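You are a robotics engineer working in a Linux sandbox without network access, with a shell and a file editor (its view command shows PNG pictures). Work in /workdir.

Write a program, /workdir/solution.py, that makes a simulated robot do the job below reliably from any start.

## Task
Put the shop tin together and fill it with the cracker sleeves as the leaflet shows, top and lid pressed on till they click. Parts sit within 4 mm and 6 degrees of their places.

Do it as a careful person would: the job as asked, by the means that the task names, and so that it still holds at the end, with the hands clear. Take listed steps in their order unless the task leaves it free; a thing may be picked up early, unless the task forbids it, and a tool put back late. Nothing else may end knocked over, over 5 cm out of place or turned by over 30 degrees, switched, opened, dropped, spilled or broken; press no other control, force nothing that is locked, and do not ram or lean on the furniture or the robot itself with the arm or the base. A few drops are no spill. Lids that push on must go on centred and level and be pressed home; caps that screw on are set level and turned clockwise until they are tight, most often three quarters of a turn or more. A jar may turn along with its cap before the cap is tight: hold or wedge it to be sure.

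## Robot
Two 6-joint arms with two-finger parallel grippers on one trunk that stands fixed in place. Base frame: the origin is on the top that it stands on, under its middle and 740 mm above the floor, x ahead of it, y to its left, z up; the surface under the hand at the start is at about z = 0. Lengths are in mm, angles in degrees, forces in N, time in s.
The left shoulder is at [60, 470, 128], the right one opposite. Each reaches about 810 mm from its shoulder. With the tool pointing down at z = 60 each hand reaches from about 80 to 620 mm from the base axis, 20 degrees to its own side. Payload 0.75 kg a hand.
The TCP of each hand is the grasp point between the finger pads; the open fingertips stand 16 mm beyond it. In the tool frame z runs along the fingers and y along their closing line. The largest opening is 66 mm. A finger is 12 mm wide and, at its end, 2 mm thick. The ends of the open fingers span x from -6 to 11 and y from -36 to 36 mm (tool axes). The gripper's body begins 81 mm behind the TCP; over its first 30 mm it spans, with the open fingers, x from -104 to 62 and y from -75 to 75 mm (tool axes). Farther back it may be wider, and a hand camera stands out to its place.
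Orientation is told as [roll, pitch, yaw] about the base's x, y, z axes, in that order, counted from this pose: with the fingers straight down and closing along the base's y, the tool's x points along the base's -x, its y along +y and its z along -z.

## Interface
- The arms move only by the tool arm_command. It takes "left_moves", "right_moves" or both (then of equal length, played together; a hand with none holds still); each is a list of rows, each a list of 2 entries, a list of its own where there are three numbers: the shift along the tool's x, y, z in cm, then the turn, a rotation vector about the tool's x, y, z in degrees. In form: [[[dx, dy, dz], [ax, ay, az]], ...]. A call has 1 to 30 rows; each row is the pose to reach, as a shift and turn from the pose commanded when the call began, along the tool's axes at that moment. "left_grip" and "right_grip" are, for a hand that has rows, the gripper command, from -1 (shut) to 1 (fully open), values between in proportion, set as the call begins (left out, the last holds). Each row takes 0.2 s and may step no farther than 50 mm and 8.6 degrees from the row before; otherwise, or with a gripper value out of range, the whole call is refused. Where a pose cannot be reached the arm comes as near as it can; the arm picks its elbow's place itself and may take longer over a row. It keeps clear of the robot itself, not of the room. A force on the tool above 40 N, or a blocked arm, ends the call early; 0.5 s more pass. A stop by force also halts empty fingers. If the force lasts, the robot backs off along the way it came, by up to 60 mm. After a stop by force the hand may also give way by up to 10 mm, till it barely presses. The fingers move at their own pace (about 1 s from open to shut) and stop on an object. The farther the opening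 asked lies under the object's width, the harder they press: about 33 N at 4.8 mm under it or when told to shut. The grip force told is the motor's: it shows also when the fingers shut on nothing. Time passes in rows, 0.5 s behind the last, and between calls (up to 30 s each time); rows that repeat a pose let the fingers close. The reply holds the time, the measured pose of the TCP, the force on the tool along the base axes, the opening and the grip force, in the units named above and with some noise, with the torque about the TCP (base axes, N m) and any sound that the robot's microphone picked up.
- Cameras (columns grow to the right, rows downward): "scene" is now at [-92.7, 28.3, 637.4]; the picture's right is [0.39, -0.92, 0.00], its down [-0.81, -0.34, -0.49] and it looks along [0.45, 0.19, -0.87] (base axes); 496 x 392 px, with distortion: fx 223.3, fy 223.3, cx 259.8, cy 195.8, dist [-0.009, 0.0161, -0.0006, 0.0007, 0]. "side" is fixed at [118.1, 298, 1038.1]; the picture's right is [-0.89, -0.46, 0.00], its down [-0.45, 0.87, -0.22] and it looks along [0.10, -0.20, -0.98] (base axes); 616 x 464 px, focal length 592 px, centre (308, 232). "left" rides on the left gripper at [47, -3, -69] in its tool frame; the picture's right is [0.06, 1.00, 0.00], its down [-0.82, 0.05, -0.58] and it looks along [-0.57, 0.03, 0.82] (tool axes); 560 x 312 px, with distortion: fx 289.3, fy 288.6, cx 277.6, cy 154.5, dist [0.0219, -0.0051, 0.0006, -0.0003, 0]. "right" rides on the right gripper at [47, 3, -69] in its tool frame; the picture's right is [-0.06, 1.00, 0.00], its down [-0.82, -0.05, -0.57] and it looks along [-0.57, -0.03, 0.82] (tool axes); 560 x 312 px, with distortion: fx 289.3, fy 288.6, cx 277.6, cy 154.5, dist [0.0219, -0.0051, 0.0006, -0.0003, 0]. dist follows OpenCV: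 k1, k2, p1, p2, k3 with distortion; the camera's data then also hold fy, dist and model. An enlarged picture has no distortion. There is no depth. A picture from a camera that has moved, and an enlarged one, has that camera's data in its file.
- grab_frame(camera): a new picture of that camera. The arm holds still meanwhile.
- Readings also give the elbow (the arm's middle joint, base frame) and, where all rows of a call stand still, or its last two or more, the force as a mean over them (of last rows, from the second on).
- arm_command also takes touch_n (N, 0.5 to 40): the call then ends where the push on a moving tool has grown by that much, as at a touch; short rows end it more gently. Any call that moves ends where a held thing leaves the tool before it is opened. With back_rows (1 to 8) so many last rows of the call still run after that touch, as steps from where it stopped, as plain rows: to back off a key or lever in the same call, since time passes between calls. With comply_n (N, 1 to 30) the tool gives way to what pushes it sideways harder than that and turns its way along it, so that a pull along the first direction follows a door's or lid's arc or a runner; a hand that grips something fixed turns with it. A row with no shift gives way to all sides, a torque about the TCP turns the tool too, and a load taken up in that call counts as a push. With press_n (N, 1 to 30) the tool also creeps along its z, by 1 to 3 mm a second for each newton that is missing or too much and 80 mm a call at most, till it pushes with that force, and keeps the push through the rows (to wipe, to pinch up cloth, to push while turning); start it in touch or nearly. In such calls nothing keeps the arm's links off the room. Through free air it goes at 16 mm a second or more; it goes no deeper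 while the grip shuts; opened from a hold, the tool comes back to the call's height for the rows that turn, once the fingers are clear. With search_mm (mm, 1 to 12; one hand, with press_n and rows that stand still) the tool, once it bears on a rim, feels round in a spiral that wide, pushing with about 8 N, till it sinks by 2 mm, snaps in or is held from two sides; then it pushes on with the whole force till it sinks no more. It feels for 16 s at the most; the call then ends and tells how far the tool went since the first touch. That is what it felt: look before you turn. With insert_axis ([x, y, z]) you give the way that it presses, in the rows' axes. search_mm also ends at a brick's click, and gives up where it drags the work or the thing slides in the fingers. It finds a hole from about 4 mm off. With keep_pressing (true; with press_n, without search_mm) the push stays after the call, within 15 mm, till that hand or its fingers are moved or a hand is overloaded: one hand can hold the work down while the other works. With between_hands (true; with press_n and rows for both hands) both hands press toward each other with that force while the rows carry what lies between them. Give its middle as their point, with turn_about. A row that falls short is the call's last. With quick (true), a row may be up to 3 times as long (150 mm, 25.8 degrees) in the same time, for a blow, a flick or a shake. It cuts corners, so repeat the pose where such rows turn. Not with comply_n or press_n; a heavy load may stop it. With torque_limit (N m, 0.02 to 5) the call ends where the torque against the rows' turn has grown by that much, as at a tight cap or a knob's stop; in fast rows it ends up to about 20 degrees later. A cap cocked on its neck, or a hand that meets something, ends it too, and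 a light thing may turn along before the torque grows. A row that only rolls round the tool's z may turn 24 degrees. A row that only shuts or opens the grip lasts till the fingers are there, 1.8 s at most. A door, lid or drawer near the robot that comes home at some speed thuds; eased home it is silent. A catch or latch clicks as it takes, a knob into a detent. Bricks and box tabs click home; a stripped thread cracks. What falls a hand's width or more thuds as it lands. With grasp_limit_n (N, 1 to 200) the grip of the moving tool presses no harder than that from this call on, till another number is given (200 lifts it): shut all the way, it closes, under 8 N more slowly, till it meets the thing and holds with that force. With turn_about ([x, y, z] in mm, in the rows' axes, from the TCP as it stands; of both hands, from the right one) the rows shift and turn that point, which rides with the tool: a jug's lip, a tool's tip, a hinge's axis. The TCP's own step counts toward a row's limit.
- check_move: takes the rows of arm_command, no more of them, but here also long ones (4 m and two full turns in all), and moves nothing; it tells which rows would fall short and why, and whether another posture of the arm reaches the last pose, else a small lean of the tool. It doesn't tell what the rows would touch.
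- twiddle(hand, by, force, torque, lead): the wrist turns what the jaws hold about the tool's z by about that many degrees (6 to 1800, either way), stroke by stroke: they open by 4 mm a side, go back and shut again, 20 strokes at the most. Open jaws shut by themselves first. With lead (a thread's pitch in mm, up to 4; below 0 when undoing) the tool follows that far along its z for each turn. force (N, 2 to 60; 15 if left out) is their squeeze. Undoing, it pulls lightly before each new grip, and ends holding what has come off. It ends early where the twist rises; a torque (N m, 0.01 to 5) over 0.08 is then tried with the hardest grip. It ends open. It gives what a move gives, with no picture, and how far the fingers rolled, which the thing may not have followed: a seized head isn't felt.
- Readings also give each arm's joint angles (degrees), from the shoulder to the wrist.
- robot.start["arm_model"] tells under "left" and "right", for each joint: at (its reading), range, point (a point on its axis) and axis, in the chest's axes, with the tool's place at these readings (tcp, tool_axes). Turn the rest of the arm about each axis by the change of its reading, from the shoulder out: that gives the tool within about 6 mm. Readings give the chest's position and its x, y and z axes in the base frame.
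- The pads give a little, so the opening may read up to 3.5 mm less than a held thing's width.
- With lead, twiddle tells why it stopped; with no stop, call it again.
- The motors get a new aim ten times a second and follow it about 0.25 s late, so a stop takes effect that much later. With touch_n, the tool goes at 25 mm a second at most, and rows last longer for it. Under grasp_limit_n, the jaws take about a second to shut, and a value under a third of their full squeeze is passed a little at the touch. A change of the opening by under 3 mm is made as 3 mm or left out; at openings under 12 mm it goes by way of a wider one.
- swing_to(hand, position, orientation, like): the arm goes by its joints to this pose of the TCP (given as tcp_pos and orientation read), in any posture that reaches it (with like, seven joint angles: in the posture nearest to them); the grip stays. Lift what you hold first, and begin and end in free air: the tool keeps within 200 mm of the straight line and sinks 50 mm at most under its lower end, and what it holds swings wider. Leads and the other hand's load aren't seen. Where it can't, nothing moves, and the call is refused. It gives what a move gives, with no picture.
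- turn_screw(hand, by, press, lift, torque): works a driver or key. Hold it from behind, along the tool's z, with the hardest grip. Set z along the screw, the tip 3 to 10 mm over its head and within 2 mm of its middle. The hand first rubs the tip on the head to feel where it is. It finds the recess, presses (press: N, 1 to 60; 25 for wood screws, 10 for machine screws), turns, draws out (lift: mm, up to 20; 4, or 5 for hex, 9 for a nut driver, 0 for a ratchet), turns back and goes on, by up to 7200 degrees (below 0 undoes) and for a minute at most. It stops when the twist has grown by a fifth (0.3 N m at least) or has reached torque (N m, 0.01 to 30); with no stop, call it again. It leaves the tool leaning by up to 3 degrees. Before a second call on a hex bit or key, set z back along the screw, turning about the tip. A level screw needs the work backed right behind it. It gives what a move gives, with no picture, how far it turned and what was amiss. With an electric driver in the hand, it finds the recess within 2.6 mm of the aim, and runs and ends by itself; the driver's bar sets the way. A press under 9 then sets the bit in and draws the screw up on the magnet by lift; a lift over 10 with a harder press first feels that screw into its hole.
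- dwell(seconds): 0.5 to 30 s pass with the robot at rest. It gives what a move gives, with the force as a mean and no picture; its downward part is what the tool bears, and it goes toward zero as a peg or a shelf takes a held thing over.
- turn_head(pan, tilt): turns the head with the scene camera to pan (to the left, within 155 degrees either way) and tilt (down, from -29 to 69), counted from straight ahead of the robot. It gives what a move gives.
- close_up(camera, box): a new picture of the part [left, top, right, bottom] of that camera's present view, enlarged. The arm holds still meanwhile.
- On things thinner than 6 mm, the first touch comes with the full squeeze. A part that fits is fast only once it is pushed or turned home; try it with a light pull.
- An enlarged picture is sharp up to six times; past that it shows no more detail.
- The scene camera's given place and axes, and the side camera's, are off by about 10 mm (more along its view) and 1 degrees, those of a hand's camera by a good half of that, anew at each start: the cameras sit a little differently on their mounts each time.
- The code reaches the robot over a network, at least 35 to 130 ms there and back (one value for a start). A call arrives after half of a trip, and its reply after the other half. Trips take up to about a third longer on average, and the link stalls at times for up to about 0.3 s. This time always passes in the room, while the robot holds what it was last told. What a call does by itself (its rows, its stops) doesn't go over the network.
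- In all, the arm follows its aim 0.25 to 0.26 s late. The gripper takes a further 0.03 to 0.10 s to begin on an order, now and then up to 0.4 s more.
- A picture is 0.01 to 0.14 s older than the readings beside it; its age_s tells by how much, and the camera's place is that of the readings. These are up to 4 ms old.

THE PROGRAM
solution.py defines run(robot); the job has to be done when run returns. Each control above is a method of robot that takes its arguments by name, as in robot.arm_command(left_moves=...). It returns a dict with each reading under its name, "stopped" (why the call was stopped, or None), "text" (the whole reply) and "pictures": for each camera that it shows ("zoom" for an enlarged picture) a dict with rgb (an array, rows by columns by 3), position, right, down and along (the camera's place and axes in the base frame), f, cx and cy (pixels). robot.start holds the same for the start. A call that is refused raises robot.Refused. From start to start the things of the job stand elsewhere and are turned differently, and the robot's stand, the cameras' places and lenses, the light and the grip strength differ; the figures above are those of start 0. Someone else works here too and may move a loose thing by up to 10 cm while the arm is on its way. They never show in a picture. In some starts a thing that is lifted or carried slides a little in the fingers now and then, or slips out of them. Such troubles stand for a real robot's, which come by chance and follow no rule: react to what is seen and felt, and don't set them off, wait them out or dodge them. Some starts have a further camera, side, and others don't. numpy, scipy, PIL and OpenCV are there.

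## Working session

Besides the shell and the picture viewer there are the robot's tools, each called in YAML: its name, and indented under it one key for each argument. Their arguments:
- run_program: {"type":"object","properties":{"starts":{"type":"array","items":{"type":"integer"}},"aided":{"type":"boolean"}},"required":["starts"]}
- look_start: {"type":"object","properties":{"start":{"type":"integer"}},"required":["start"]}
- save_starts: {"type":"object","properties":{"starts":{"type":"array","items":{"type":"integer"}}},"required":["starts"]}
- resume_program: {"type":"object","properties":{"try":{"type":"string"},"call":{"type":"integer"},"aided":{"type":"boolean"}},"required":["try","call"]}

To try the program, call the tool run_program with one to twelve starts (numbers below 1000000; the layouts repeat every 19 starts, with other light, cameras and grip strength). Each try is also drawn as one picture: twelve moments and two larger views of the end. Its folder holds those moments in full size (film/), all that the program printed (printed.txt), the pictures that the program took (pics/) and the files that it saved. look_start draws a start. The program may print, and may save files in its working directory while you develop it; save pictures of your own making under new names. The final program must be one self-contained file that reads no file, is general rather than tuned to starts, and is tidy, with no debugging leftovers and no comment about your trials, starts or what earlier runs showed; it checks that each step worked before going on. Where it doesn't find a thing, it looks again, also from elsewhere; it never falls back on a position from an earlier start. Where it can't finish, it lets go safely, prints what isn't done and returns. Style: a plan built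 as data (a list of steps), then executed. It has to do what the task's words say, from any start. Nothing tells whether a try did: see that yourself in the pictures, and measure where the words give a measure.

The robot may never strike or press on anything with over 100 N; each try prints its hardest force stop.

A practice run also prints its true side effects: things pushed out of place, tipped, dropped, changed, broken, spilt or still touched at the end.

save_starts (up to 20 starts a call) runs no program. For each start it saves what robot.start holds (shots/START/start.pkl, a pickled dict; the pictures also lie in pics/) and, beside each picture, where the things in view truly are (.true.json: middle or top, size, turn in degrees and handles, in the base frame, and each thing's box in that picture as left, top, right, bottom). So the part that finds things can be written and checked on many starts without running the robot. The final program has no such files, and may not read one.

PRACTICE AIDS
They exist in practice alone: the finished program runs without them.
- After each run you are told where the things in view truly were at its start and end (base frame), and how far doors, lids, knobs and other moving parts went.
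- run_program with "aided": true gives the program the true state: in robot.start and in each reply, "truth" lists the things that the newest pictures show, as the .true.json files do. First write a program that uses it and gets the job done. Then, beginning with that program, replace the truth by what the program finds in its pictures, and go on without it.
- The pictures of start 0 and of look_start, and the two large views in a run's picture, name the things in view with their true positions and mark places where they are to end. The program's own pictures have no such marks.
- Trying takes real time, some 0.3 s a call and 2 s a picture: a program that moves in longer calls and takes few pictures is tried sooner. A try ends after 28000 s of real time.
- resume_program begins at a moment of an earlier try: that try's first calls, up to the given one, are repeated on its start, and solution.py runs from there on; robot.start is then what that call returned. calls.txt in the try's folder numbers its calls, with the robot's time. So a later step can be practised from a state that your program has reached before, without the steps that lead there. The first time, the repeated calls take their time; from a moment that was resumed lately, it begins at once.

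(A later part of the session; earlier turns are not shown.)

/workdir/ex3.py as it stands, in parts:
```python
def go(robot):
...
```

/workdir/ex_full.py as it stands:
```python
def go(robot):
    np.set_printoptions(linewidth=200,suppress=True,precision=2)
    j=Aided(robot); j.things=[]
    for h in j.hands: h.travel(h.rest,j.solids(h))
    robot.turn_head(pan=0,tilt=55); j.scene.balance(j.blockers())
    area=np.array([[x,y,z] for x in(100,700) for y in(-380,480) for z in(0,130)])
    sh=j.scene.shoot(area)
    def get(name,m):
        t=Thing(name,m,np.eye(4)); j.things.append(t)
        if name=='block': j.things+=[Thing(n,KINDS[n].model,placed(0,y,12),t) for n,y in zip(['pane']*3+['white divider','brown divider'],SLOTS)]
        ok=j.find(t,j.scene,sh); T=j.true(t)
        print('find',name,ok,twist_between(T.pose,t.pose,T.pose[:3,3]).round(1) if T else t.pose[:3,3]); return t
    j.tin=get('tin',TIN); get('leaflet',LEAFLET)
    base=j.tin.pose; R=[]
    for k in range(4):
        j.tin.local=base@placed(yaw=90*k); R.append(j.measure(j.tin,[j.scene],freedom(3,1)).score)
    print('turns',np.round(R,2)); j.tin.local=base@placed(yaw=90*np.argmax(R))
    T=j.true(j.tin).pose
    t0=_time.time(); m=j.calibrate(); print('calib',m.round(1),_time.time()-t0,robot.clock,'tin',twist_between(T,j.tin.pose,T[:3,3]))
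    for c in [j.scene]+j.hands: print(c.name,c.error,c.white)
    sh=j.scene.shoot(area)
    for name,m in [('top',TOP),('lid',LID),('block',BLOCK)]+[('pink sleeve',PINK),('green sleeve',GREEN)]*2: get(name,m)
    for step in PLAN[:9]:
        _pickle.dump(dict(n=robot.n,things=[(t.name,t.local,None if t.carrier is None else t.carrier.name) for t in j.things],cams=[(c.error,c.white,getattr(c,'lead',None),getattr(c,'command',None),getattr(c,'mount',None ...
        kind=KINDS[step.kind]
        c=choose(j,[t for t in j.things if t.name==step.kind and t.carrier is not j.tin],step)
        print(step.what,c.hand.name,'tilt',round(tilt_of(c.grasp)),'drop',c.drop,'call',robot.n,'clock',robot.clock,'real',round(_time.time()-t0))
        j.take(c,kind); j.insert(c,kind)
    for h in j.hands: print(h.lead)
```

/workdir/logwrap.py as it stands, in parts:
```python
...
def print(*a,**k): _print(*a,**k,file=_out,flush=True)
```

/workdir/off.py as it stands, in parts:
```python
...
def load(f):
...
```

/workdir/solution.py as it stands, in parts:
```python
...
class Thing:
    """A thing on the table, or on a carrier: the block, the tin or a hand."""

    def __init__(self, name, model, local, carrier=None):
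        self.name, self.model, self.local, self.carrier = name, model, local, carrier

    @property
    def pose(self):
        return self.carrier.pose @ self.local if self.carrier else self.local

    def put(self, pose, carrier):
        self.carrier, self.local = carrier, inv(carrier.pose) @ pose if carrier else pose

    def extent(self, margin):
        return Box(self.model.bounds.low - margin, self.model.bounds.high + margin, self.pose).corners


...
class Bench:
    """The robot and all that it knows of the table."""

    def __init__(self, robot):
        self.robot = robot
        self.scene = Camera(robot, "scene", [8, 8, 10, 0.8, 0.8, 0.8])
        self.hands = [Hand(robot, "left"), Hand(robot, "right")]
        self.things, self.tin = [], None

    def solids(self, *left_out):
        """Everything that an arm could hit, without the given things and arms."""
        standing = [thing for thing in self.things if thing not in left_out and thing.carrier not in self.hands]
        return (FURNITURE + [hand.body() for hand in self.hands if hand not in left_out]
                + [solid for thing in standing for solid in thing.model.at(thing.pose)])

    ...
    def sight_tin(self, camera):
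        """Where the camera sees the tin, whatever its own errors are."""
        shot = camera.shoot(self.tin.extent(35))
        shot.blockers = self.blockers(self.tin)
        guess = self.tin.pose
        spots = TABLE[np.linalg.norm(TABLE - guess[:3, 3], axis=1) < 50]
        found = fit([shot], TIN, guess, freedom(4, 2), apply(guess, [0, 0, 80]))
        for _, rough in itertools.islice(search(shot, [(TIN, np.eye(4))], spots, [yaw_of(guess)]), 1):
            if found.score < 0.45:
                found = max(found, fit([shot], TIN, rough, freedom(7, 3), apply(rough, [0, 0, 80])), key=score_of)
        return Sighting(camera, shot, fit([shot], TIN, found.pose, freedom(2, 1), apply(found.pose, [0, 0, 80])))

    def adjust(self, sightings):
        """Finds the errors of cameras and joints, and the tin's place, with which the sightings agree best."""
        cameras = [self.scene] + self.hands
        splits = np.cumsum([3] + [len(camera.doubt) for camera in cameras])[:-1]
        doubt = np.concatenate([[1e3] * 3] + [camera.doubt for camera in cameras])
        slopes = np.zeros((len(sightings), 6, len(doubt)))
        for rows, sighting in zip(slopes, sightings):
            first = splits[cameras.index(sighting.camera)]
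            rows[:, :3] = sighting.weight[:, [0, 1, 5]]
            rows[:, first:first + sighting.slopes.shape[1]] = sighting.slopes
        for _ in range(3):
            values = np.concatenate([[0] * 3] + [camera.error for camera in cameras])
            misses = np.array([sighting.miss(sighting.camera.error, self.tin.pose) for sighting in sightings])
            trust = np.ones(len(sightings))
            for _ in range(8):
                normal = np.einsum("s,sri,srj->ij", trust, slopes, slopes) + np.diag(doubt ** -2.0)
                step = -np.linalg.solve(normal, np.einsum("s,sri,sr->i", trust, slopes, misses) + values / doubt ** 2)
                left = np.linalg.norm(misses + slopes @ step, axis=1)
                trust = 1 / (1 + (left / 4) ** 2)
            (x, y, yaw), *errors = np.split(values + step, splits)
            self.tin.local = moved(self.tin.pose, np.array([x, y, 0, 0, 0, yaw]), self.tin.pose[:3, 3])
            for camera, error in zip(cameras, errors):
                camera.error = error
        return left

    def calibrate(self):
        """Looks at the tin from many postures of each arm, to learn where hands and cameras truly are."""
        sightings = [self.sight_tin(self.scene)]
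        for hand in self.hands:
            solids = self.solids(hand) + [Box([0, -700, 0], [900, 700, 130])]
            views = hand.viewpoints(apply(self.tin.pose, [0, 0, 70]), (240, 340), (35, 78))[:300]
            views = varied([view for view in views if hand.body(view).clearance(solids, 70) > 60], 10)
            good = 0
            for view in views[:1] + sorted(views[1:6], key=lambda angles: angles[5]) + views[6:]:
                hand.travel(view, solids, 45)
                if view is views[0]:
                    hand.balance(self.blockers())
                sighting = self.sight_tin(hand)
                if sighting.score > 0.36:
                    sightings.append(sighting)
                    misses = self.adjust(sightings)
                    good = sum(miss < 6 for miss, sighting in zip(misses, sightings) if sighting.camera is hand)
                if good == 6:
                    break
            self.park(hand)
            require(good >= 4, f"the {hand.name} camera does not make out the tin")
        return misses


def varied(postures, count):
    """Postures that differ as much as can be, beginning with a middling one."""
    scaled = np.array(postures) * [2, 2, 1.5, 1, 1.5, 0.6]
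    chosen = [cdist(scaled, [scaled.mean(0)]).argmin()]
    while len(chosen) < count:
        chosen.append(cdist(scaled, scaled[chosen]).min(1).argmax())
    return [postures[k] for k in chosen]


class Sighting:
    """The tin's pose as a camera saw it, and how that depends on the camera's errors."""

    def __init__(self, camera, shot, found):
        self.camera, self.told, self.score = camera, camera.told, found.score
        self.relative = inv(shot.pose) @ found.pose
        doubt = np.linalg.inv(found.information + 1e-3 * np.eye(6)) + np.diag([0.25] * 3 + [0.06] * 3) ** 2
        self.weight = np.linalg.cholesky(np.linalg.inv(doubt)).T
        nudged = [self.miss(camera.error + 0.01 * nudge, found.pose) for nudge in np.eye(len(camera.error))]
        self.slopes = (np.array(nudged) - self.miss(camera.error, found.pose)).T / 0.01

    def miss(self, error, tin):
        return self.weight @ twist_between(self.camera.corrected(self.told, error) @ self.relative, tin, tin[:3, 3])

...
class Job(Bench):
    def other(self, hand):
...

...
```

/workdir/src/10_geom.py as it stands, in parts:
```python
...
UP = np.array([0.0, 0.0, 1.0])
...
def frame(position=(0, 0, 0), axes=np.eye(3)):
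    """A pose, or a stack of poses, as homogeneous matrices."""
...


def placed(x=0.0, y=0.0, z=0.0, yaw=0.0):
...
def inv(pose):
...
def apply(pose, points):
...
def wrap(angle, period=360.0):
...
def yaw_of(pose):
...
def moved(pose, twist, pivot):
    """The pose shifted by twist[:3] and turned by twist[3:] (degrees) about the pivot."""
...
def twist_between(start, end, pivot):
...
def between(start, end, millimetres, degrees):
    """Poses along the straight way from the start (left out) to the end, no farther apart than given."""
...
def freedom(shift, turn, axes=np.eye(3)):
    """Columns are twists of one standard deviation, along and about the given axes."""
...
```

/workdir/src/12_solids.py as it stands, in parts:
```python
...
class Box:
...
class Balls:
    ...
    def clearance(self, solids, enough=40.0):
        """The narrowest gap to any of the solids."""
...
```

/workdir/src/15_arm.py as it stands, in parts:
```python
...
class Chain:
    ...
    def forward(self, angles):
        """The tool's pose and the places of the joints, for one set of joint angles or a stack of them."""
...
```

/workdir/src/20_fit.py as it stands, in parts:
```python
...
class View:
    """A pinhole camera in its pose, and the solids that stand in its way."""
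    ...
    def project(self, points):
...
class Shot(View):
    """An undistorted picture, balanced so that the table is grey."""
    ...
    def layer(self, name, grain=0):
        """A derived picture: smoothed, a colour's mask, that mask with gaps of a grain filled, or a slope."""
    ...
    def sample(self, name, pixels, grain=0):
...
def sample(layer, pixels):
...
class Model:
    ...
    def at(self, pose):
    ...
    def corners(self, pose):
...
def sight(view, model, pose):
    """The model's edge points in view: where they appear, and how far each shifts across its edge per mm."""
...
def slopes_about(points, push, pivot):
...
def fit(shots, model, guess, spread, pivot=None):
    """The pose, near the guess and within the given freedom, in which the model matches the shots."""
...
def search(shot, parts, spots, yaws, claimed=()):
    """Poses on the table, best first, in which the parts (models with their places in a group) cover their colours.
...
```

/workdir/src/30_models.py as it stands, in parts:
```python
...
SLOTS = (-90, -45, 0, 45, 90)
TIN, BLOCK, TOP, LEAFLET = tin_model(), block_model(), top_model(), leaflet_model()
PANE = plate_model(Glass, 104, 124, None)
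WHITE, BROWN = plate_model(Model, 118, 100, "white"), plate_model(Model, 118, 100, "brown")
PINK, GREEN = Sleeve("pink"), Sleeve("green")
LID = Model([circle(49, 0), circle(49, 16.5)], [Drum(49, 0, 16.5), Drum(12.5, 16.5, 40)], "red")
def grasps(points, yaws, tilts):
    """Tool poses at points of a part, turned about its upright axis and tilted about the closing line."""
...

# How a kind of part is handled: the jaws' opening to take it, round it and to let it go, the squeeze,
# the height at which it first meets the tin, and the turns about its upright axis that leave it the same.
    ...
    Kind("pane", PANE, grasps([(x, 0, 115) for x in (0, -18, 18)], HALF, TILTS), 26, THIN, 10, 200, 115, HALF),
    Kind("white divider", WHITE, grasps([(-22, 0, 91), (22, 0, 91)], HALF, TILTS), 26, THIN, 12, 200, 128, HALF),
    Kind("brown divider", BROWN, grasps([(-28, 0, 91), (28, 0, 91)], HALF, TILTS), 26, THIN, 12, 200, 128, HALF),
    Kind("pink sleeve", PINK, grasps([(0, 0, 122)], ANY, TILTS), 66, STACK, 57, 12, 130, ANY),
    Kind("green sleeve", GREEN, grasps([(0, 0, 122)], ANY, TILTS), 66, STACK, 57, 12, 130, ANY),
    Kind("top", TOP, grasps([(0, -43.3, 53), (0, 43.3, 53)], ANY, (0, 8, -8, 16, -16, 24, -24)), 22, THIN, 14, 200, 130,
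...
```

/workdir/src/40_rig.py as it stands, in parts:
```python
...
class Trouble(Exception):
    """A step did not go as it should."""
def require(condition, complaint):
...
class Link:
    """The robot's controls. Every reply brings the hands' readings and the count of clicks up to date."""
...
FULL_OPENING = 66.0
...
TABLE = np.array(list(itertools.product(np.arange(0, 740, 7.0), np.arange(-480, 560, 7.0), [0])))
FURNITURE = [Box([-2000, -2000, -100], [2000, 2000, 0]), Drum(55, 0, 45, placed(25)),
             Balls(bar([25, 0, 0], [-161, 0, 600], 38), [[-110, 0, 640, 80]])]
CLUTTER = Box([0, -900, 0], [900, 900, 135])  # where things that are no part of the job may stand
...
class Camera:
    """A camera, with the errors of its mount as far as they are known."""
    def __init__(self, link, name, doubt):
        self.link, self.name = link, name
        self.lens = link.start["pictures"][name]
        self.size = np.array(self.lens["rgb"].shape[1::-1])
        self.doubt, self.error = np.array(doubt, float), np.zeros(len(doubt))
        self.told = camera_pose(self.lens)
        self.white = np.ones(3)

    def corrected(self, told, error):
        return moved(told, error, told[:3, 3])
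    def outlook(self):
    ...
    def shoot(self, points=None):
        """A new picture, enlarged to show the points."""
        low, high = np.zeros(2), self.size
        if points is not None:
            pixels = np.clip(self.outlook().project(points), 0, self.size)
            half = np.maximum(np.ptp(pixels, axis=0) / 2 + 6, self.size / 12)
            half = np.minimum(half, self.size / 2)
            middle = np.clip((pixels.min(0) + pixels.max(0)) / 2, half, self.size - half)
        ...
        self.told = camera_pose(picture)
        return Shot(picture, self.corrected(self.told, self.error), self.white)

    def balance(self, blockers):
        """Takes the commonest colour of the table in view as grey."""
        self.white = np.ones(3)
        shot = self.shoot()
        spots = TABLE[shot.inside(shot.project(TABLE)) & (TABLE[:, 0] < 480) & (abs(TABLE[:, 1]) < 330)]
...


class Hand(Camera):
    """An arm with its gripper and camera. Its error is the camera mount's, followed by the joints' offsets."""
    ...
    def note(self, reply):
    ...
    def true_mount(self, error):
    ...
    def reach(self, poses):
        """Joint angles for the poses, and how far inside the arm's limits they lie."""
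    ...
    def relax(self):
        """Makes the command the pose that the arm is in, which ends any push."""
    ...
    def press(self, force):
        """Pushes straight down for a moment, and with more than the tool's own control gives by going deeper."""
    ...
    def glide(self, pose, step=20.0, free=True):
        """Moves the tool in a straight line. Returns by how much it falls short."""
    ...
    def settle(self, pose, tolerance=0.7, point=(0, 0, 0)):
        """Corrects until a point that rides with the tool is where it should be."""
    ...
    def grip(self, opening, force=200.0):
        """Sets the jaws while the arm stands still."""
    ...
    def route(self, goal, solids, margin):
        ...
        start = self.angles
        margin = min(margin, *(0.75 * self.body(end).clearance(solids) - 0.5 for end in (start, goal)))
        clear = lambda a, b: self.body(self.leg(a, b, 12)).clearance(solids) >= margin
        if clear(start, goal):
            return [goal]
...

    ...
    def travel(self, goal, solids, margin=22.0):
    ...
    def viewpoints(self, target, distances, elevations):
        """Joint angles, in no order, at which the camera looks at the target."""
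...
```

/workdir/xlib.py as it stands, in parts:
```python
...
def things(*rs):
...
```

```bash
cd /workdir && python - <<'E'
s=open('src/30_models.py').read()
i=s.index('# How a kind of part is handled')
s=s[:i]+'''# How a kind of part is handled: the jaws' opening to take it, their range while they hold it and their opening to
# let it go, the squeeze, the heights of its foot above the tin and where it enters, and the turns about its
# upright axis that leave it the same.
Kind = collections.namedtuple("Kind", "model grasps opening held release squeeze hover entry turns")
HALF, QUARTER, ANY = (0, 180), (0, 90, 180, 270), range(0, 360, 15)
TILTS = (0, 12, -12, 24, -24, 36, -36, 48, -48, 60, -60)
THIN, STACK, KNOB = (0.7, 6), (38, 54), (18, 29)
KINDS = {
    "pane": Kind(PANE, grasps([(x, 0, 115) for x in (0, -18, 18)], HALF, TILTS), 26, THIN, 10, 200, 134, 115, HALF),
    "white divider": Kind(WHITE, grasps([(-22, 0, 91), (22, 0, 91)], HALF, TILTS), 26, THIN, 12, 200, 146, 128, HALF),
    "brown divider": Kind(BROWN, grasps([(-28, 0, 91), (28, 0, 91)], HALF, TILTS), 26, THIN, 12, 200, 146, 128, HALF),
    "pink sleeve": Kind(PINK, grasps([(0, 0, 122)], ANY, TILTS), 66, STACK, 57, 12, 146, 130, ANY),
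    "green sleeve": Kind(GREEN, grasps([(0, 0, 122)], ANY, TILTS), 66, STACK, 57, 12, 146, 130, ANY),
    "top": Kind(TOP, grasps([(0, -43.3, 53), (0, 43.3, 53)], ANY, (0, 8, -8, 16, -16, 24, -24)), 22, THIN, 14, 200,
                148, 115, QUARTER),
    "lid": Kind(LID, grasps([(0, 0, 37)], ANY, TILTS), 50, KNOB, 44, 200, 175, 156, ANY),
}

# Where open fingers press on the very middle of a part: wedged into the top's collar, or astride the lid's knob.
PRESSES = {"top": (grasps([(0, 0, 54)], ANY, TILTS), 66),
           "lid": (grasps([(0, 0, 17)], ANY, TILTS) @ placed(z=-16), 46)}

# Seats are in the tin's axes: its solid wall is the back one, at +y.
Step = collections.namedtuple("Step", "action what kind seat", defaults=(None, None))
PLAN = [
    Step("look_round", "find the tin"),
    Step("calibrate", "calibrate the hands and cameras on the tin"),
    Step("take_stock", "find the parts"),
    Step("fit_in", "fit the front pane", "pane", placed(0, -61.5, 4)),
    Step("fit_in", "fit the right pane", "pane", placed(61.5, 0, 4, 90)),
    Step("fit_in", "fit the left pane", "pane", placed(-61.5, 0, 4, 90)),
    Step("fit_in", "fit the white divider", "white divider", placed(0, 0, 4)),
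    Step("fit_in", "fit the brown divider", "brown divider", placed(0, 0, 4, 90)),
    Step("fit_in", "put a pink sleeve in at the back left", "pink sleeve", placed(-31, 31, 4)),
    Step("fit_in", "put a pink sleeve in at the front right", "pink sleeve", placed(31, -31, 4)),
    Step("fit_in", "put a green sleeve in at the back right", "green sleeve", placed(31, 31, 4)),
    Step("fit_in", "put a green sleeve in at the front left", "green sleeve", placed(-31, -31, 4)),
    Step("press_on", "put the top on and press it till it clicks", "top", placed(0, 0, 105.5)),
    Step("press_on", "put the lid on and press it till it clicks", "lid", placed(0, 0, 143.5)),
]
'''
open('src/30_models.py','w').write(s)
s=open('src/40_rig.py').read()
s=s.replace('''        margin = min(margin, *(0.75 * self.body(end).clearance(solids) - 0.5 for end in (start, goal)))
''','''        gap = min(self.body(end).clearance(solids) for end in (start, goal))
        margin = min(margin, 0.75 * gap - 0.5, gap - 0.5)
''')
s=s.replace('''        self.white = np.ones(3)

    def corrected''','''        self.white = None

    def corrected''')
s=s.replace("return Shot(picture, self.corrected(self.told, self.error), self.white)","return Shot(picture, self.corrected(self.told, self.error), 1.0 if self.white is None else self.white)")
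s=s.replace('''        """Takes the commonest colour of the table in view as grey."""
        self.white = np.ones(3)
''','''        """Takes the commonest colour of the table in view as grey, once."""
        if self.white is not None:
            return
''')
open('src/40_rig.py','w').write(s)
E
cat > src/50_bench.py <<'E'

# ---------------------------------------------------------------- what stands on the table

AREA = Box([100, -380, 0], [700, 480, 130]).corners
LOOKOUTS = [(330, 130, 0), (480, 30, 0), (200, 30, 0), (330, 340, 0)]


class Thing:
    """A thing on the table, or on a carrier: the block, the tin or a hand."""

    def __init__(self, name, model, local=None, carrier=None):
        self.name, self.model, self.local, self.carrier = name, model, local, carrier
        self.lost = local is None
        self.home, self.seat, self.clicks = (local, carrier), None, 0

    @property
    def pose(self):
        return self.carrier.pose @ self.local if self.carrier else self.local

    def put(self, pose, carrier):
        self.carrier, self.local = carrier, inv(carrier.pose) @ pose if carrier else pose

    def extent(self, margin):
        return Box(self.model.bounds.low - margin, self.model.bounds.high + margin, self.pose).corners


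def score_of(found):
    return found.score


def on_table(shift, turn):
    return freedom([shift, shift, 0], [0, 0, turn])


class Bench:
    """The robot and all that it knows of the table."""

    def __init__(self, robot):
        self.link = Link(robot)
        self.scene = Camera(self.link, "scene", [8, 8, 10, 0.8, 0.8, 0.8])
        self.hands = self.link.hands = [Hand(self.link, "left"), Hand(self.link, "right")]
        self.tin, self.block = Thing("tin", TIN), Thing("block", BLOCK)
        self.things, self.overview = [self.tin, Thing("leaflet", LEAFLET)], None

    def present(self, *left_out):
        return [thing for thing in self.things
                if thing not in left_out and not thing.lost and not getattr(thing.carrier, "lost", False)]

    def riders(self, thing):
        return [other for other in self.things if other.carrier is thing and not other.lost]

    def solids(self, *left_out):
        """Everything that an arm could hit, without the given things and arms."""
        standing = [thing for thing in self.present(*left_out) if thing.carrier not in self.hands]
        return (FURNITURE + [hand.body() for hand in self.hands if hand not in left_out]
                + [solid for thing in standing for solid in thing.model.at(thing.pose)])

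    def blockers(self, *left_out):
        """Everything that can hide a thing from a camera, without the given things and arms."""
        opaque = [thing for thing in self.present(*left_out) if not thing.model.clear]
        return (FURNITURE[1:] + [hand.body(load=False) for hand in self.hands if hand not in left_out]
                + [solid for thing in opaque for solid in thing.model.at(thing.pose)])

    def pause(self, seconds=0.5):
        self.link("dwell", seconds=seconds)

    def park(self, *hands):
        for hand in hands:
            if abs(hand.angles - hand.rest).max() > 4:
                hand.travel(hand.rest, self.solids(hand))

    def picture(self, thing, cameras, margin=14):
        """A new, enlarged shot of the thing from each camera."""
        shots = [camera.shoot(thing.extent(margin)) for camera in cameras]
        for shot in shots:
            shot.blockers = self.blockers(thing)
        return shots

    def measure(self, thing, cameras, spread, margin=14):
        return fit(self.picture(thing, cameras, margin), thing.model, thing.pose, spread)

    def find(self, thing, camera, shot):
        """Searches the shot for a lost thing on the table and checks each candidate enlarged."""
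        model, before = thing.model, thing.local
        shot.blockers = self.blockers()
        claimed = [solid for other in self.present() if other.model.colour == model.colour
                   for solid in other.model.at(other.pose)]
        parts = [(model, np.eye(4))] + [(rider.model, rider.local) for rider in self.riders(thing)
                                        if rider.model.colour == model.colour]
        best = (model.enough, None)
        thing.lost = False
        for merit, guess in itertools.islice(search(shot, parts, TABLE, model.yaws, claimed), 5):
            thing.local = turned_like(guess, before, model.period)
            thing.local = self.measure(thing, [camera], on_table(8, 6), 35).pose
            found = self.measure(thing, [camera], on_table(2, 2))
            note("cand", thing.name, camera.name, merit, found.score, found.count, found.pose[:2, 3], yaw_of(found.pose))
            if found.count > 25 and found.score + merit > best[0]:
                best = (found.score + merit, found.pose)
            if best[0] > model.enough + 0.2:
                break
        thing.lost = best[1] is None
        thing.local = before if thing.lost else best[1]
        if before is None and not thing.lost and thing in (self.tin, self.block):
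            self.orient(thing, self.picture(thing, [camera], 110 * bool(self.riders(thing)) + 14))

    def orient(self, thing, shots):
        """Of the turns that look much alike, takes the one in which the thing and what it carries fit best."""
        poses, scores = [thing.pose @ placed(yaw=yaw) for yaw in range(0, 360, thing.model.period)], []
        for thing.local in poses:
            scores.append(0)
            for part in self.riders(thing) or [thing]:
                for shot in shots:
                    shot.blockers = self.blockers(part) if part is not thing else shot.blockers
                scores[-1] += fit(shots, part.model, part.pose, freedom(2, 1)).score
        note("orient", thing.name, np.array(scores))
        thing.local = poses[np.argmax(scores)]

    def seek(self, wanted):
        """Looks for lost things from the head, and with the hands' cameras while any of the wanted is missing."""
        self.find_lost(self.scene, self.overview)
        for (x, y, z), hand in itertools.product(LOOKOUTS, self.hands):
            if not any(thing.lost for thing in wanted):
                break
            solids = self.solids(hand) + [CLUTTER]
            views = hand.viewpoints(np.array([x, y * np.sign(hand.chain.points[1, 1]), z]), (340, 420), (50, 85))
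            views = [view for view in views[:200] if hand.body(view).clearance(solids, 60) > 50]
            if views and not hand.load:
                hand.grip(FULL_OPENING)
                hand.travel(min(views, key=lambda view: np.linalg.norm(view - hand.rest)), solids, 40)
                self.pause()
                hand.balance(self.blockers())
                self.find_lost(hand, hand.shoot())
                self.park(hand)

    def find_lost(self, camera, shot):
        """Goes over the lost things until no more are found: each find may explain why another is partly hidden."""
        missing = None
        while missing != (missing := [thing for thing in self.things if thing.lost]):
            for thing in missing:
                if thing.home[1] is self.block:
                    self.find_in_slot(thing, camera)
                else:
                    self.find(thing, camera, shot)

    def find_in_slot(self, thing, camera):
        """Looks whether a plate is back in its slot, where it may lean and stand aside."""
        if not self.block.lost:
            thing.local, thing.carrier = thing.home
            found = self.measure(thing, [camera], freedom([8, 0.7, 0.5], [2.5, 0, 0.5], thing.pose[:3, :3]), 30)
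            note("slot", thing.name, found.score, found.count)
            thing.lost = found.score < thing.model.sure
            thing.put(found.pose, self.block)

    def review(self):
        """Takes a new overview, and counts as lost whatever no longer looks as it did in the last one."""
        earlier, self.overview = self.overview, self.scene.shoot(AREA)
        if earlier:
            change = abs(np.log((self.overview.layer("smooth") + 8) / (earlier.layer("smooth") + 8))).max(-1)
            for thing in self.present():
                if thing.carrier is None and thing.model is not LEAFLET:
                    pixels = self.overview.project(apply(thing.pose, thing.model.cloud))
                    thing.lost = (sample(change, pixels) > 0.3).mean() > 0.15
                    if thing.lost: note("changed", thing.name, (sample(change, pixels) > 0.3).mean())

    def look_round(self, step):
        for hand in self.hands:
            hand.relax()
        self.park(*self.hands)
        self.link("turn_head", pan=0, tilt=55)
        self.pause()
        self.scene.balance(self.blockers())
        self.review()
        self.seek([self.tin])
        require(not self.tin.lost, "the tin is nowhere to be seen")

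    def take_stock(self, step):
        if self.block not in self.things:
            loose = ["top", "lid"] + ["pink sleeve", "green sleeve"] * 2
            self.things += [self.block] + [Thing(name, KINDS[name].model) for name in loose]
            self.things += [Thing(name, KINDS[name].model, placed(0, y, 12), self.block)
                            for name, y in zip(["pane"] * 3 + ["white divider", "brown divider"], SLOTS)]
        self.overview = None
        self.review()
        self.seek([thing for thing in self.things if thing.model is not LEAFLET])


def turned_like(pose, earlier, period):
    """The pose, turned by whole periods to face as nearly as it can the way of the earlier one."""
    if earlier is None:
        return pose
    return pose @ placed(yaw=period * round(wrap(yaw_of(earlier) - yaw_of(pose)) / period))
E
cat > src/55_calibrate.py <<'E'

# ---------------------------------------------------------------- calibration


class Sighting:
    """The tin's pose as a camera saw it, and how that depends on the camera's errors."""

    def __init__(self, camera, shot, found):
        self.camera, self.told, self.shot, self.score = camera, camera.told, shot, found.score
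        self.relative = inv(shot.pose) @ found.pose
        doubt = np.linalg.inv(found.information + 1e-3 * np.eye(6)) + np.diag([0.25] * 3 + [0.06] * 3) ** 2
        self.weight = np.linalg.cholesky(np.linalg.inv(doubt)).T
        nudged = [self.miss(camera.error + 0.01 * nudge, found.pose) for nudge in np.eye(len(camera.error))]
        self.slopes = (np.array(nudged) - self.miss(camera.error, found.pose)).T / 0.01

    def miss(self, error, tin):
        return self.weight @ twist_between(self.camera.corrected(self.told, error) @ self.relative, tin, tin[:3, 3])


def varied(postures, count):
    """Postures that differ as much as can be, beginning with a middling one."""
    scaled = np.array(postures) * [2, 2, 1.5, 1, 1.5, 0.6]
    chosen = [cdist(scaled, [scaled.mean(0)]).argmin()]
    while len(chosen) < count:
        chosen.append(cdist(scaled, scaled[chosen]).min(1).argmax())
    return [postures[k] for k in chosen]


class CalibratedBench(Bench):
    def sight_tin(self, camera):
        """Where the camera sees the tin, whatever its own errors are."""
        shot, = self.picture(self.tin, [camera], 35)
        guess = self.tin.pose
        spots = TABLE[np.linalg.norm(TABLE - guess[:3, 3], axis=1) < 50]
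        found = fit([shot], TIN, guess, freedom(4, 2), apply(guess, [0, 0, 80]))
        for _, rough in itertools.islice(search(shot, [(TIN, np.eye(4))], spots, [yaw_of(guess)]), 1):
            if found.score < 0.45:
                found = max(found, fit([shot], TIN, rough, freedom(7, 3), apply(rough, [0, 0, 80])), key=score_of)
        return Sighting(camera, shot, fit([shot], TIN, found.pose, freedom(2, 1), apply(found.pose, [0, 0, 80])))

    def adjust(self, sightings):
        """Finds the errors of cameras and joints, and the tin's place, with which the sightings agree best."""
        cameras = [self.scene] + self.hands
        splits = np.cumsum([3] + [len(camera.doubt) for camera in cameras])[:-1]
        doubt = np.concatenate([[1e3] * 3] + [camera.doubt for camera in cameras])
        slopes = np.zeros((len(sightings), 6, len(doubt)))
        for rows, sighting in zip(slopes, sightings):
            first = splits[cameras.index(sighting.camera)]
            rows[:, :3] = sighting.weight[:, [0, 1, 5]]
            rows[:, first:first + sighting.slopes.shape[1]] = sighting.slopes
        for _ in range(3):
            values = np.concatenate([[0] * 3] + [camera.error for camera in cameras])
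            misses = np.array([sighting.miss(sighting.camera.error, self.tin.pose) for sighting in sightings])
            trust = np.ones(len(sightings))
            for _ in range(8):
                normal = np.einsum("s,sri,srj->ij", trust, slopes, slopes) + np.diag(doubt ** -2.0)
                step = -np.linalg.solve(normal, np.einsum("s,sri,sr->i", trust, slopes, misses) + values / doubt ** 2)
                left = np.linalg.norm(misses + slopes @ step, axis=1)
                trust = 1 / (1 + (left / 4) ** 2)
            (x, y, yaw), *errors = np.split(values + step, splits)
            self.tin.local = moved(self.tin.pose, np.array([x, y, 0, 0, 0, yaw]), self.tin.pose[:3, 3])
            for camera, error in zip(cameras, errors):
                camera.error = error
        return left

    def calibrate(self, step):
        """Looks at the tin from many postures of each arm, to learn where hands and cameras truly are."""
        self.review()
        self.seek([self.tin])
        require(not self.tin.lost, "the tin is nowhere to be seen")
        sightings = [self.sight_tin(self.scene)]
        for hand in self.hands:
            solids = self.solids(hand) + [CLUTTER]
            views = hand.viewpoints(apply(self.tin.pose, [0, 0, 70]), (240, 340), (35, 78))[:300]
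            views = varied([view for view in views if hand.body(view).clearance(solids, 70) > 55], 10)
            good = 0
            for view in views[:1] + sorted(views[1:6], key=lambda angles: angles[5]) + views[6:]:
                hand.travel(view, solids, 40)
                hand.balance(self.blockers())
                sighting = self.sight_tin(hand)
                if sighting.score > 0.36:
                    sightings.append(sighting)
                    misses = self.adjust(sightings)
                    good = sum(miss < 6 for miss, sighting in zip(misses, sightings) if sighting.camera is hand)
                if good == 6:
                    break
            self.park(hand)
            again = self.sight_tin(self.scene)
            note("calib", hand.name, good, hand.error, np.linalg.norm(again.miss(self.scene.error, self.tin.pose)))
            require(np.linalg.norm(again.miss(self.scene.error, self.tin.pose)) < 10, "the tin has been moved")
            require(good >= 4, f"the {hand.name} camera does not make out the tin")
        note("misses", misses, [round(s.score, 2) for s in sightings], self.scene.error)
        for sighting in sightings:
            sighting.shot.pose = self.tin.pose @ inv(sighting.relative)
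        self.orient(self.tin, [sighting.shot for sighting in sightings[::2]])
        self.things[1].lost = True
E
cat > src/60_choose.py <<'E'

# ---------------------------------------------------------------- choosing arm and grasp

Choice = collections.namedtuple("Choice", "cost hand thing grasp seat")
BACK_OFF = 70.0


def raised(pose, height):
    return placed(z=height) @ pose


def backed(pose, distance):
    return pose @ placed(z=-distance)


def lean(tools):
    """The angle of tool poses from straight down."""
    return np.degrees(np.arccos(np.clip(-tools[..., 2, 2], -1, 1)))


def strain(hand, *stations, spare=3):
    """How near its limits the arm comes along the stations (infinite beyond them), for stacks of poses."""
    angles, margin = (np.array(values) for values in zip(*(hand.reach(poses) for poses in stations)))
    margin = np.where(np.ptp(angles, axis=0).max(1) < 90, margin.min(0), 0)
    cost = np.where(margin > spare, 0.5 * np.maximum(14 - margin, 0), np.inf)
    return (cost + abs(angles[0] - hand.rest) @ [0, 0, 0, 0.02, 0, 0.006]).reshape(stations[0].shape[:-2])


def room(hand, pose, opening, solids):
    """The gap round the open hand at a pose and on its way back from there."""
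    angles = hand.reach([backed(pose, distance) for distance in (0, 8, 20, 40)])[0]
    return hand.body(angles, opening, load=False).clearance(solids, 12)


def least_drop(hand, kind, place, solids):
    """How far above its seat the part must be let go for the fingers to stay clear."""
    for drop in np.arange(0, 40, 2.0):
        if room(hand, raised(place, drop), kind.release, solids) > 2:
            return drop
    return np.inf


def placings(bench, hand, step, grasps, spare=3):
    """The step's seat in each of its turns, and the tool's pose and the arm's strain for each seat and grasp."""
    kind = KINDS[step.kind]
    seats = np.array([step.seat @ placed(yaw=yaw) for yaw in kind.turns])
    places = (bench.tin.pose @ seats)[:, None] @ grasps
    hovers = raised(places, kind.hover - step.seat[2, 3])
    return seats, places, strain(hand, places, hovers, backed(places, 50), spare=spare)


def choose_grasp(bench, things, step):
    """The easiest way to take one of the things and put it in the step's seat."""
    kind = KINDS[step.kind]
    awkward = lean(kind.grasps) / 8 + abs(kind.grasps[:, 0, 3]) * (kind.model is PANE) / 15
    solids, others = bench.solids(*bench.hands), bench.solids(*bench.hands, *things)
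    best = Choice(np.inf, *[None] * 4)
    for hand in bench.hands:
        seats, places, placing = placings(bench, hand, step, kind.grasps)
        drops = {}
        for thing in things:
            picks, rooms = thing.pose @ kind.grasps, {}
            costs = placing + awkward + strain(hand, picks, backed(picks, BACK_OFF), raised(picks, 70))
            for seat, grasp in zip(*np.unravel_index(np.argsort(costs, axis=None), costs.shape)):
                if costs[seat, grasp] >= best.cost:
                    break
                if grasp not in rooms:
                    rooms[grasp] = room(hand, picks[grasp], kind.opening, solids)
                cost = costs[seat, grasp] + (max(7 - rooms[grasp], 0) if rooms[grasp] > 1 else np.inf)
                if cost >= best.cost:
                    continue
                key = (np.round(places[seat, grasp], 2) + 0.0).tobytes()
                if key not in drops:
                    drops[key] = least_drop(hand, kind, places[seat, grasp], others)
                cost += drops[key] / 4
                if cost < best.cost:
                    best = Choice(cost, hand, thing, kind.grasps[grasp], seats[seat])
    require(best.hand, f"neither arm can bring the {step.kind} to the tin")
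    return best


def choose_seat(bench, hand, step):
    """The easiest turn of the step's seat for the part as the hand holds it, or None."""
    seats, places, costs = placings(bench, hand, step, inv(hand.load.local), spare=1)
    solids = bench.solids(*bench.hands)
    costs = [cost + least_drop(hand, KINDS[step.kind], place, solids) / 4 if np.isfinite(cost) else cost
             for place, cost in zip(places[:, 0], costs[:, 0])]
    return seats[np.argmin(costs)] if np.isfinite(min(costs)) else None


def choose_press(bench, thing):
    """The hand and the tool's pose in which the thing is pressed most easily."""
    poses = thing.pose @ PRESSES[thing.name][0]
    costs = np.array([strain(hand, poses, raised(poses, 45), raised(poses, -25)) + lean(poses) / 6
                      for hand in bench.hands])
    require(np.isfinite(costs.min()), f"neither arm can press on the {thing.name}")
    side, pose = np.unravel_index(costs.argmin(), costs.shape)
    return bench.hands[side], poses[pose]
E
cat > src/70_job.py <<'E'

# ---------------------------------------------------------------- the job

ATTEMPTS = 5
# Where a part does not go in, the aim is shifted a little each time, in the axes of its seat.
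NUDGES = [(0, 0), (0, 0), (1.2, 0.8), (-1.2, -0.8), (-1.2, 0.8), (1.2, -0.8)]


def holds(hand):
    low, high = KINDS[hand.load.name].held
    return low < hand.opening < high


def best_fit(shots, model, guess, narrow, wide, pivot=None):
    """The fit near the guess, unless one with more freedom is plainly better."""
    near, far = fit(shots, model, guess, narrow, pivot), fit(shots, model, guess, wide, pivot)
    far = fit(shots, model, far.pose, narrow, pivot)
    return far if far.score > near.score + 0.04 else near


class Job(CalibratedBench):
    def carry_out(self, step):
        """Tries a step, from a safe state each time, and tells whether it is done."""
        self.nudges = itertools.cycle(NUDGES)
        for attempt in range(ATTEMPTS):
            try:
                if attempt:
                    self.recover()
                getattr(self, step.action)(step)
                return True
            except (Trouble, ValueError, IndexError) as trouble:
                print(f"While trying to {step.what}: {trouble}.")
                note_error(trouble)
        return False

    def recover(self):
        """Frees the hands from whatever they touch and parks them. A part that is still held stays in the hand."""
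        self.pause(1.0)
        for hand in self.hands:
            hand.relax()
            if hand.load and not holds(hand):
                hand.load.put(hand.load.pose, None)
                hand.load.lost, hand.load = True, None
            if hand.load:
                self.lift(hand)
            elif hand.body().clearance([CLUTTER]) < 40:
                hand.grip(hand.opening + 8)
                self.back_off(hand)
        self.park(*self.hands)

    def finish(self):
        """Puts down what is still held and clears the hands away."""
        for hand in self.hands:
            for action in [self.recover] + [functools.partial(self.put_back, hand)] * 2 * bool(hand.load):
                with contextlib.suppress(Trouble):
                    action()

    def fit_in(self, step):
        """Takes a part of the step's kind, sets it in its seat and checks it there."""
        if any(thing.seat is step.seat for thing in self.things):
            return
        self.review()
        free = [thing for thing in self.things if thing.name == step.kind and thing.seat is None]
        self.seek([self.tin] + free + [thing.carrier for thing in free if thing.carrier is self.block])
        require(not self.tin.lost, "the tin is nowhere to be seen")
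        hand = next((hand for hand in self.hands if hand.load), None)
        if hand is None:
            free = [thing for thing in free if thing in self.present()]
            require(free, f"no {step.kind} is to be seen")
            hand = self.take(choose_grasp(self, [thing for thing in free if thing.carrier is self.tin] or free, step))
        seat = choose_seat(self, hand, step)
        if seat is None:
            self.put_back(hand)
            raise Trouble(f"the {step.kind} cannot be brought to its seat in this grip")
        thing, watcher = hand.load, self.hands[hand is self.hands[0]]
        self.insert(hand, watcher, seat)
        self.let_go(hand, self.tin.pose @ seat, self.tin)
        self.check(thing, [self.scene, watcher, hand])
        thing.seat = step.seat
        self.park(watcher, hand)

    def take(self, choice):
        """Looks at the thing once more from close by, grips it and lifts it clear."""
        hand, thing, kind = choice.hand, choice.thing, KINDS[choice.thing.name]
        note("take", thing.name, hand.name, "lean", lean(choice.grasp), "cost", choice.cost)
        hand.grip(FULL_OPENING)
        hand.travel(hand.reach(backed(thing.pose @ choice.grasp, BACK_OFF))[0][0], self.solids(hand))
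        self.pause()
        self.confirm(thing.carrier or thing, [hand, self.scene])
        pick = thing.pose @ choice.grasp
        hand.grip(kind.opening)
        hand.settle(backed(pick, 34), 1.5)
        require(np.linalg.norm(hand.glide(pick, 10, free=False)) < 8, f"the fingers ran into the {thing.name}")
        hand.settle(pick, 1.0)
        hand.grip(0, kind.squeeze)
        self.pause(1.0)
        if thing.carrier is not self.tin:
            thing.home = (thing.local, thing.carrier)
        thing.local, thing.carrier, thing.clicks, hand.load = inv(choice.grasp), hand, self.link.clicks, thing
        require(holds(hand), f"the fingers missed the {thing.name}")
        self.lift(hand)
        require(holds(hand), f"the {thing.name} slipped out")
        return hand

    def confirm(self, thing, cameras):
        """Refines the place of a thing on the table; it is lost if it is no longer there."""
        found = self.measure(thing, cameras, on_table(3, 2), 22)
        note("confirm", thing.name, found.score, found.count, twist_between(thing.pose, found.pose, thing.pose[:3, 3])[[0, 1, 5]], truth=thing)
        thing.lost = found.score < thing.model.sure
        require(not thing.lost, f"the {thing.name} is not where it was")
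        thing.local = found.pose

    def lift(self, hand):
        """Raises the load straight up, to above all that stands on the table or as high as the arm reaches."""
        start, foot = hand.pose, hand.load.model.corners(hand.load.pose)[:, 2].min()
        heights = np.arange(10, 180 - foot, 10)
        heights = heights[np.cumprod(hand.reach(raised(start, 0) + np.multiply.outer(heights, frame(UP) - np.eye(4)))[1] > 3) > 0] if len(heights) else heights
        for height, step in zip(heights[2:3].tolist() + heights[-1:].tolist(), (8, 20)):
            hand.glide(raised(start, height), step, free=step > 8)

    def back_off(self, hand):
        """Draws the open fingers back along their length."""
        start = hand.pose
        for distance, step in ((20, 6), (45, 20), (60, 20)):
            if hand.reach(backed(start, distance))[1][0] > 1:
                hand.glide(backed(start, distance), step, free=False)

    def let_go(self, hand, pose, carrier):
        hand.grip(KINDS[hand.load.name].release)
        self.pause()
        hand.load.put(pose, carrier)
        hand.load = None
        self.back_off(hand)
        self.pause()

    def put_back(self, hand):
        """Sets the load down where it was taken from."""
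        if hand.load:
            local, carrier = hand.load.home
            pose = carrier.pose @ local if carrier else local
            tool = pose @ inv(hand.load.local)
            hand.travel(hand.reach(raised(tool, 45))[0][0], self.solids(hand))
            hand.settle(raised(tool, 28))
            self.lower(hand, tool, 8)
            self.let_go(hand, pose, carrier)
            self.park(hand)

    def lower(self, hand, goal, step):
        """Lowers the tool step by step, until it is at the goal or something holds it up."""
        for pose in between(hand.pose, goal, step, 3):
            short = hand.glide(pose, 4, free=False)
            if short[2] < -7.5:
                note("held up", short, "left", (hand.pose - goal)[2, 3])
                return

    def post(self, watcher, hand, pose):
        """Brings the free hand to where its camera tells most about the load, held in the given pose."""
        thing = hand.load
        tool = pose @ inv(thing.local)
        sweep = hand.reach([tool, raised(tool, 25), raised(tool, -50), backed(raised(tool, -50), 60)])[0]
        solids = self.solids(*self.hands) + [hand.body(sweep), CLUTTER]
        blockers = self.blockers(thing, *self.hands) + [hand.body(sweep[0], load=False)]

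        def knowledge(view):
            seen = sight(view, thing.model, pose)
            slopes = slopes_about(seen.points, seen.push, pose[:3, 3])
            return slopes.T @ slopes

        known = np.eye(6) / 9 + 0.5 * knowledge(View(self.scene.lens, self.scene.outlook().pose, blockers))
        views = watcher.viewpoints(apply(pose, [0, 0, 5]), (230, 330), (27, 55))
        rated = []
        for view in views[np.argsort(np.linalg.norm(views - watcher.rest, axis=1))][:400]:
            body = watcher.body(view, FULL_OPENING)
            if body.clearance(solids, 50) > 40:
                eye = watcher.chain.forward(view)[0] @ watcher.true_mount(watcher.error)
                doubt = np.diag(np.linalg.inv(known + knowledge(View(watcher.lens, eye, blockers + [body]))))
                rated.append((doubt @ [1, 1, 0.3, 1, 1, 1], view))
                if len(rated) == 60:
                    break
        require(rated, f"the {watcher.name} camera finds no place to watch from")
        watcher.grip(FULL_OPENING)
        watcher.travel(min(rated, key=lambda entry: entry[0])[1], self.solids(watcher), 30)

    def watch(self, hand, watcher):
        """Measures where the tin is, and how the part lies in the fingers."""
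        self.pause()
        thing, tool, cameras = hand.load, hand.pose, [watcher, self.scene]
        require(holds(hand), f"the {thing.name} slipped out")
        self.confirm(self.tin, cameras)
        found = best_fit(self.picture(thing, cameras, 20), thing.model, thing.pose,
                         freedom([2.5, 1.5, 2.5], [1, 1.5, 1], tool[:3, :3]),
                         freedom([6, 2, 8], [2, 6, 2], tool[:3, :3]), tool[:3, 3])
        note("watch", thing.name, found.score, found.count, twist_between(thing.pose, found.pose, thing.pose[:3, 3]), "z", found.pose[2, 3], "open", hand.opening, truth=thing)
        require(found.score > thing.model.sure, f"the {thing.name} is not to be made out in the hand")
        thing.put(found.pose, hand)

    def insert(self, hand, watcher, seat):
        """Lines the load up over its seat by sight, enters it and lowers it as far as the fingers can go."""
        thing, kind, floor = hand.load, KINDS[hand.load.name], seat[2, 3]
        aim = seat @ placed(*next(self.nudges))
        over = lambda height: raised(self.tin.pose @ aim, height - floor)
        tool = lambda height: over(height) @ inv(thing.local)
        hand.travel(hand.reach(tool(kind.hover))[0][0], self.solids(hand))
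        self.post(watcher, hand, over(kind.entry + 6))
        self.watch(hand, watcher)
        hand.settle(tool(kind.hover), 2.0, thing.local[:3, 3])
        for _ in range(4):
            for _ in range(3):
                hand.settle(tool(kind.entry + 6), 0.7, thing.local[:3, 3])
                self.watch(hand, watcher)
                if np.linalg.norm((thing.pose - over(0))[:2, 3]) < 2.5:
                    break
            hand.settle(tool(kind.entry + 6), 0.7, thing.local[:3, 3])
            self.lower(hand, tool(max(kind.entry - 24, floor - 2)), 8)
            self.watch(hand, watcher)
            miss = (thing.pose - over(0))[:2, 3]
            if thing.pose[2, 3] < max(kind.entry - 14, floor + 4) and np.linalg.norm(miss) < 4.5:
                break
            note("not in", miss, thing.pose[2, 3])
            aim = seat @ placed(*next(self.nudges))
            hand.glide(raised(hand.pose, kind.entry + 8 - thing.pose[2, 3]), 6, free=False)
        else:
            raise Trouble(f"the {thing.name} does not enter")
        if thing.pose[2, 3] > floor + 4:
            drop = least_drop(hand, kind, tool(floor), self.solids(*self.hands))
            require(np.isfinite(drop), f"the fingers have no room beside the {thing.name}")
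            self.lower(hand, tool(floor + drop + 1), 14)
            note("down", "drop", drop, "left", thing.pose[2, 3] - floor - drop)
            require(thing.pose[2, 3] < floor + drop + 9, f"the {thing.name} sticks on its way down")

    def check(self, thing, cameras):
        """Makes sure by sight that a part sits where it was set."""
        seat = thing.pose
        found = best_fit(self.picture(thing, cameras, 25), thing.model, seat, freedom(1.5, 1),
                         freedom([4, 4, 12], 3), apply(seat, [0, 0, thing.model.height / 2]))
        middle = apply(seat, [0, 0, thing.model.height / 2])
        miss = twist_between(seat, found.pose, middle)
        note("check", thing.name, found.score, found.count, miss, truth=thing)
        thing.lost = found.score < 0.8 * thing.model.sure
        require(not thing.lost, f"the {thing.name} is not to be seen in its seat")
        if np.linalg.norm(miss[:2]) > 4.5 or abs(miss[2]) > 4.5 or np.linalg.norm(miss[3:]) > 6:
            thing.put(found.pose, self.tin)
            raise Trouble(f"the {thing.name} does not sit in its seat")

    def press_on(self, step):
        """Sets a part on the tin and presses on its middle, harder and harder, until it clicks."""
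        self.fit_in(step)
        thing = next(thing for thing in self.things if thing.seat is step.seat)
        if self.link.clicks > thing.clicks:
            return
        hand, pose = choose_press(self, thing)
        note("press", hand.name, lean(pose))
        hand.grip(PRESSES[thing.name][1])
        hand.travel(hand.reach(raised(pose, 45))[0][0], self.solids(hand))
        self.pause()
        self.confirm(self.tin, [hand, self.scene])
        hand.settle(raised(choose_press(self, thing)[1], 0) * 0 + raised(pose, 22), 1.0)
        self.lower(hand, raised(pose, -4), 7)
        for force in (10, 18, 24, 30, 33, 36, 39):
            if self.link.clicks > thing.clicks or (hand.pose - pose)[2, 3] < -12:
                break
            hand.press(force)
            note("pressed", force, (hand.pose - pose)[:3, 3], self.link.clicks - thing.clicks, truth=thing)
        hand.relax()
        hand.grip(44)
        hand.glide(raised(hand.pose, 40), 10, free=False)
        self.park(hand)
        if self.link.clicks == thing.clicks:
            thing.seat = None
            raise Trouble(f"the {thing.name} does not click")
        self.check(thing, [self.scene])


def run(robot):
    job, steps = Job(robot), list(PLAN)
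    while steps and job.carry_out(steps[0]):
        steps.pop(0)
    if steps:
        job.finish()
    for step in steps:
        print(f"Not done: {step.what}.")
    print("The job is not finished." if steps else "The tin is put together, filled and closed.")
E
```

```text
(no output)
```

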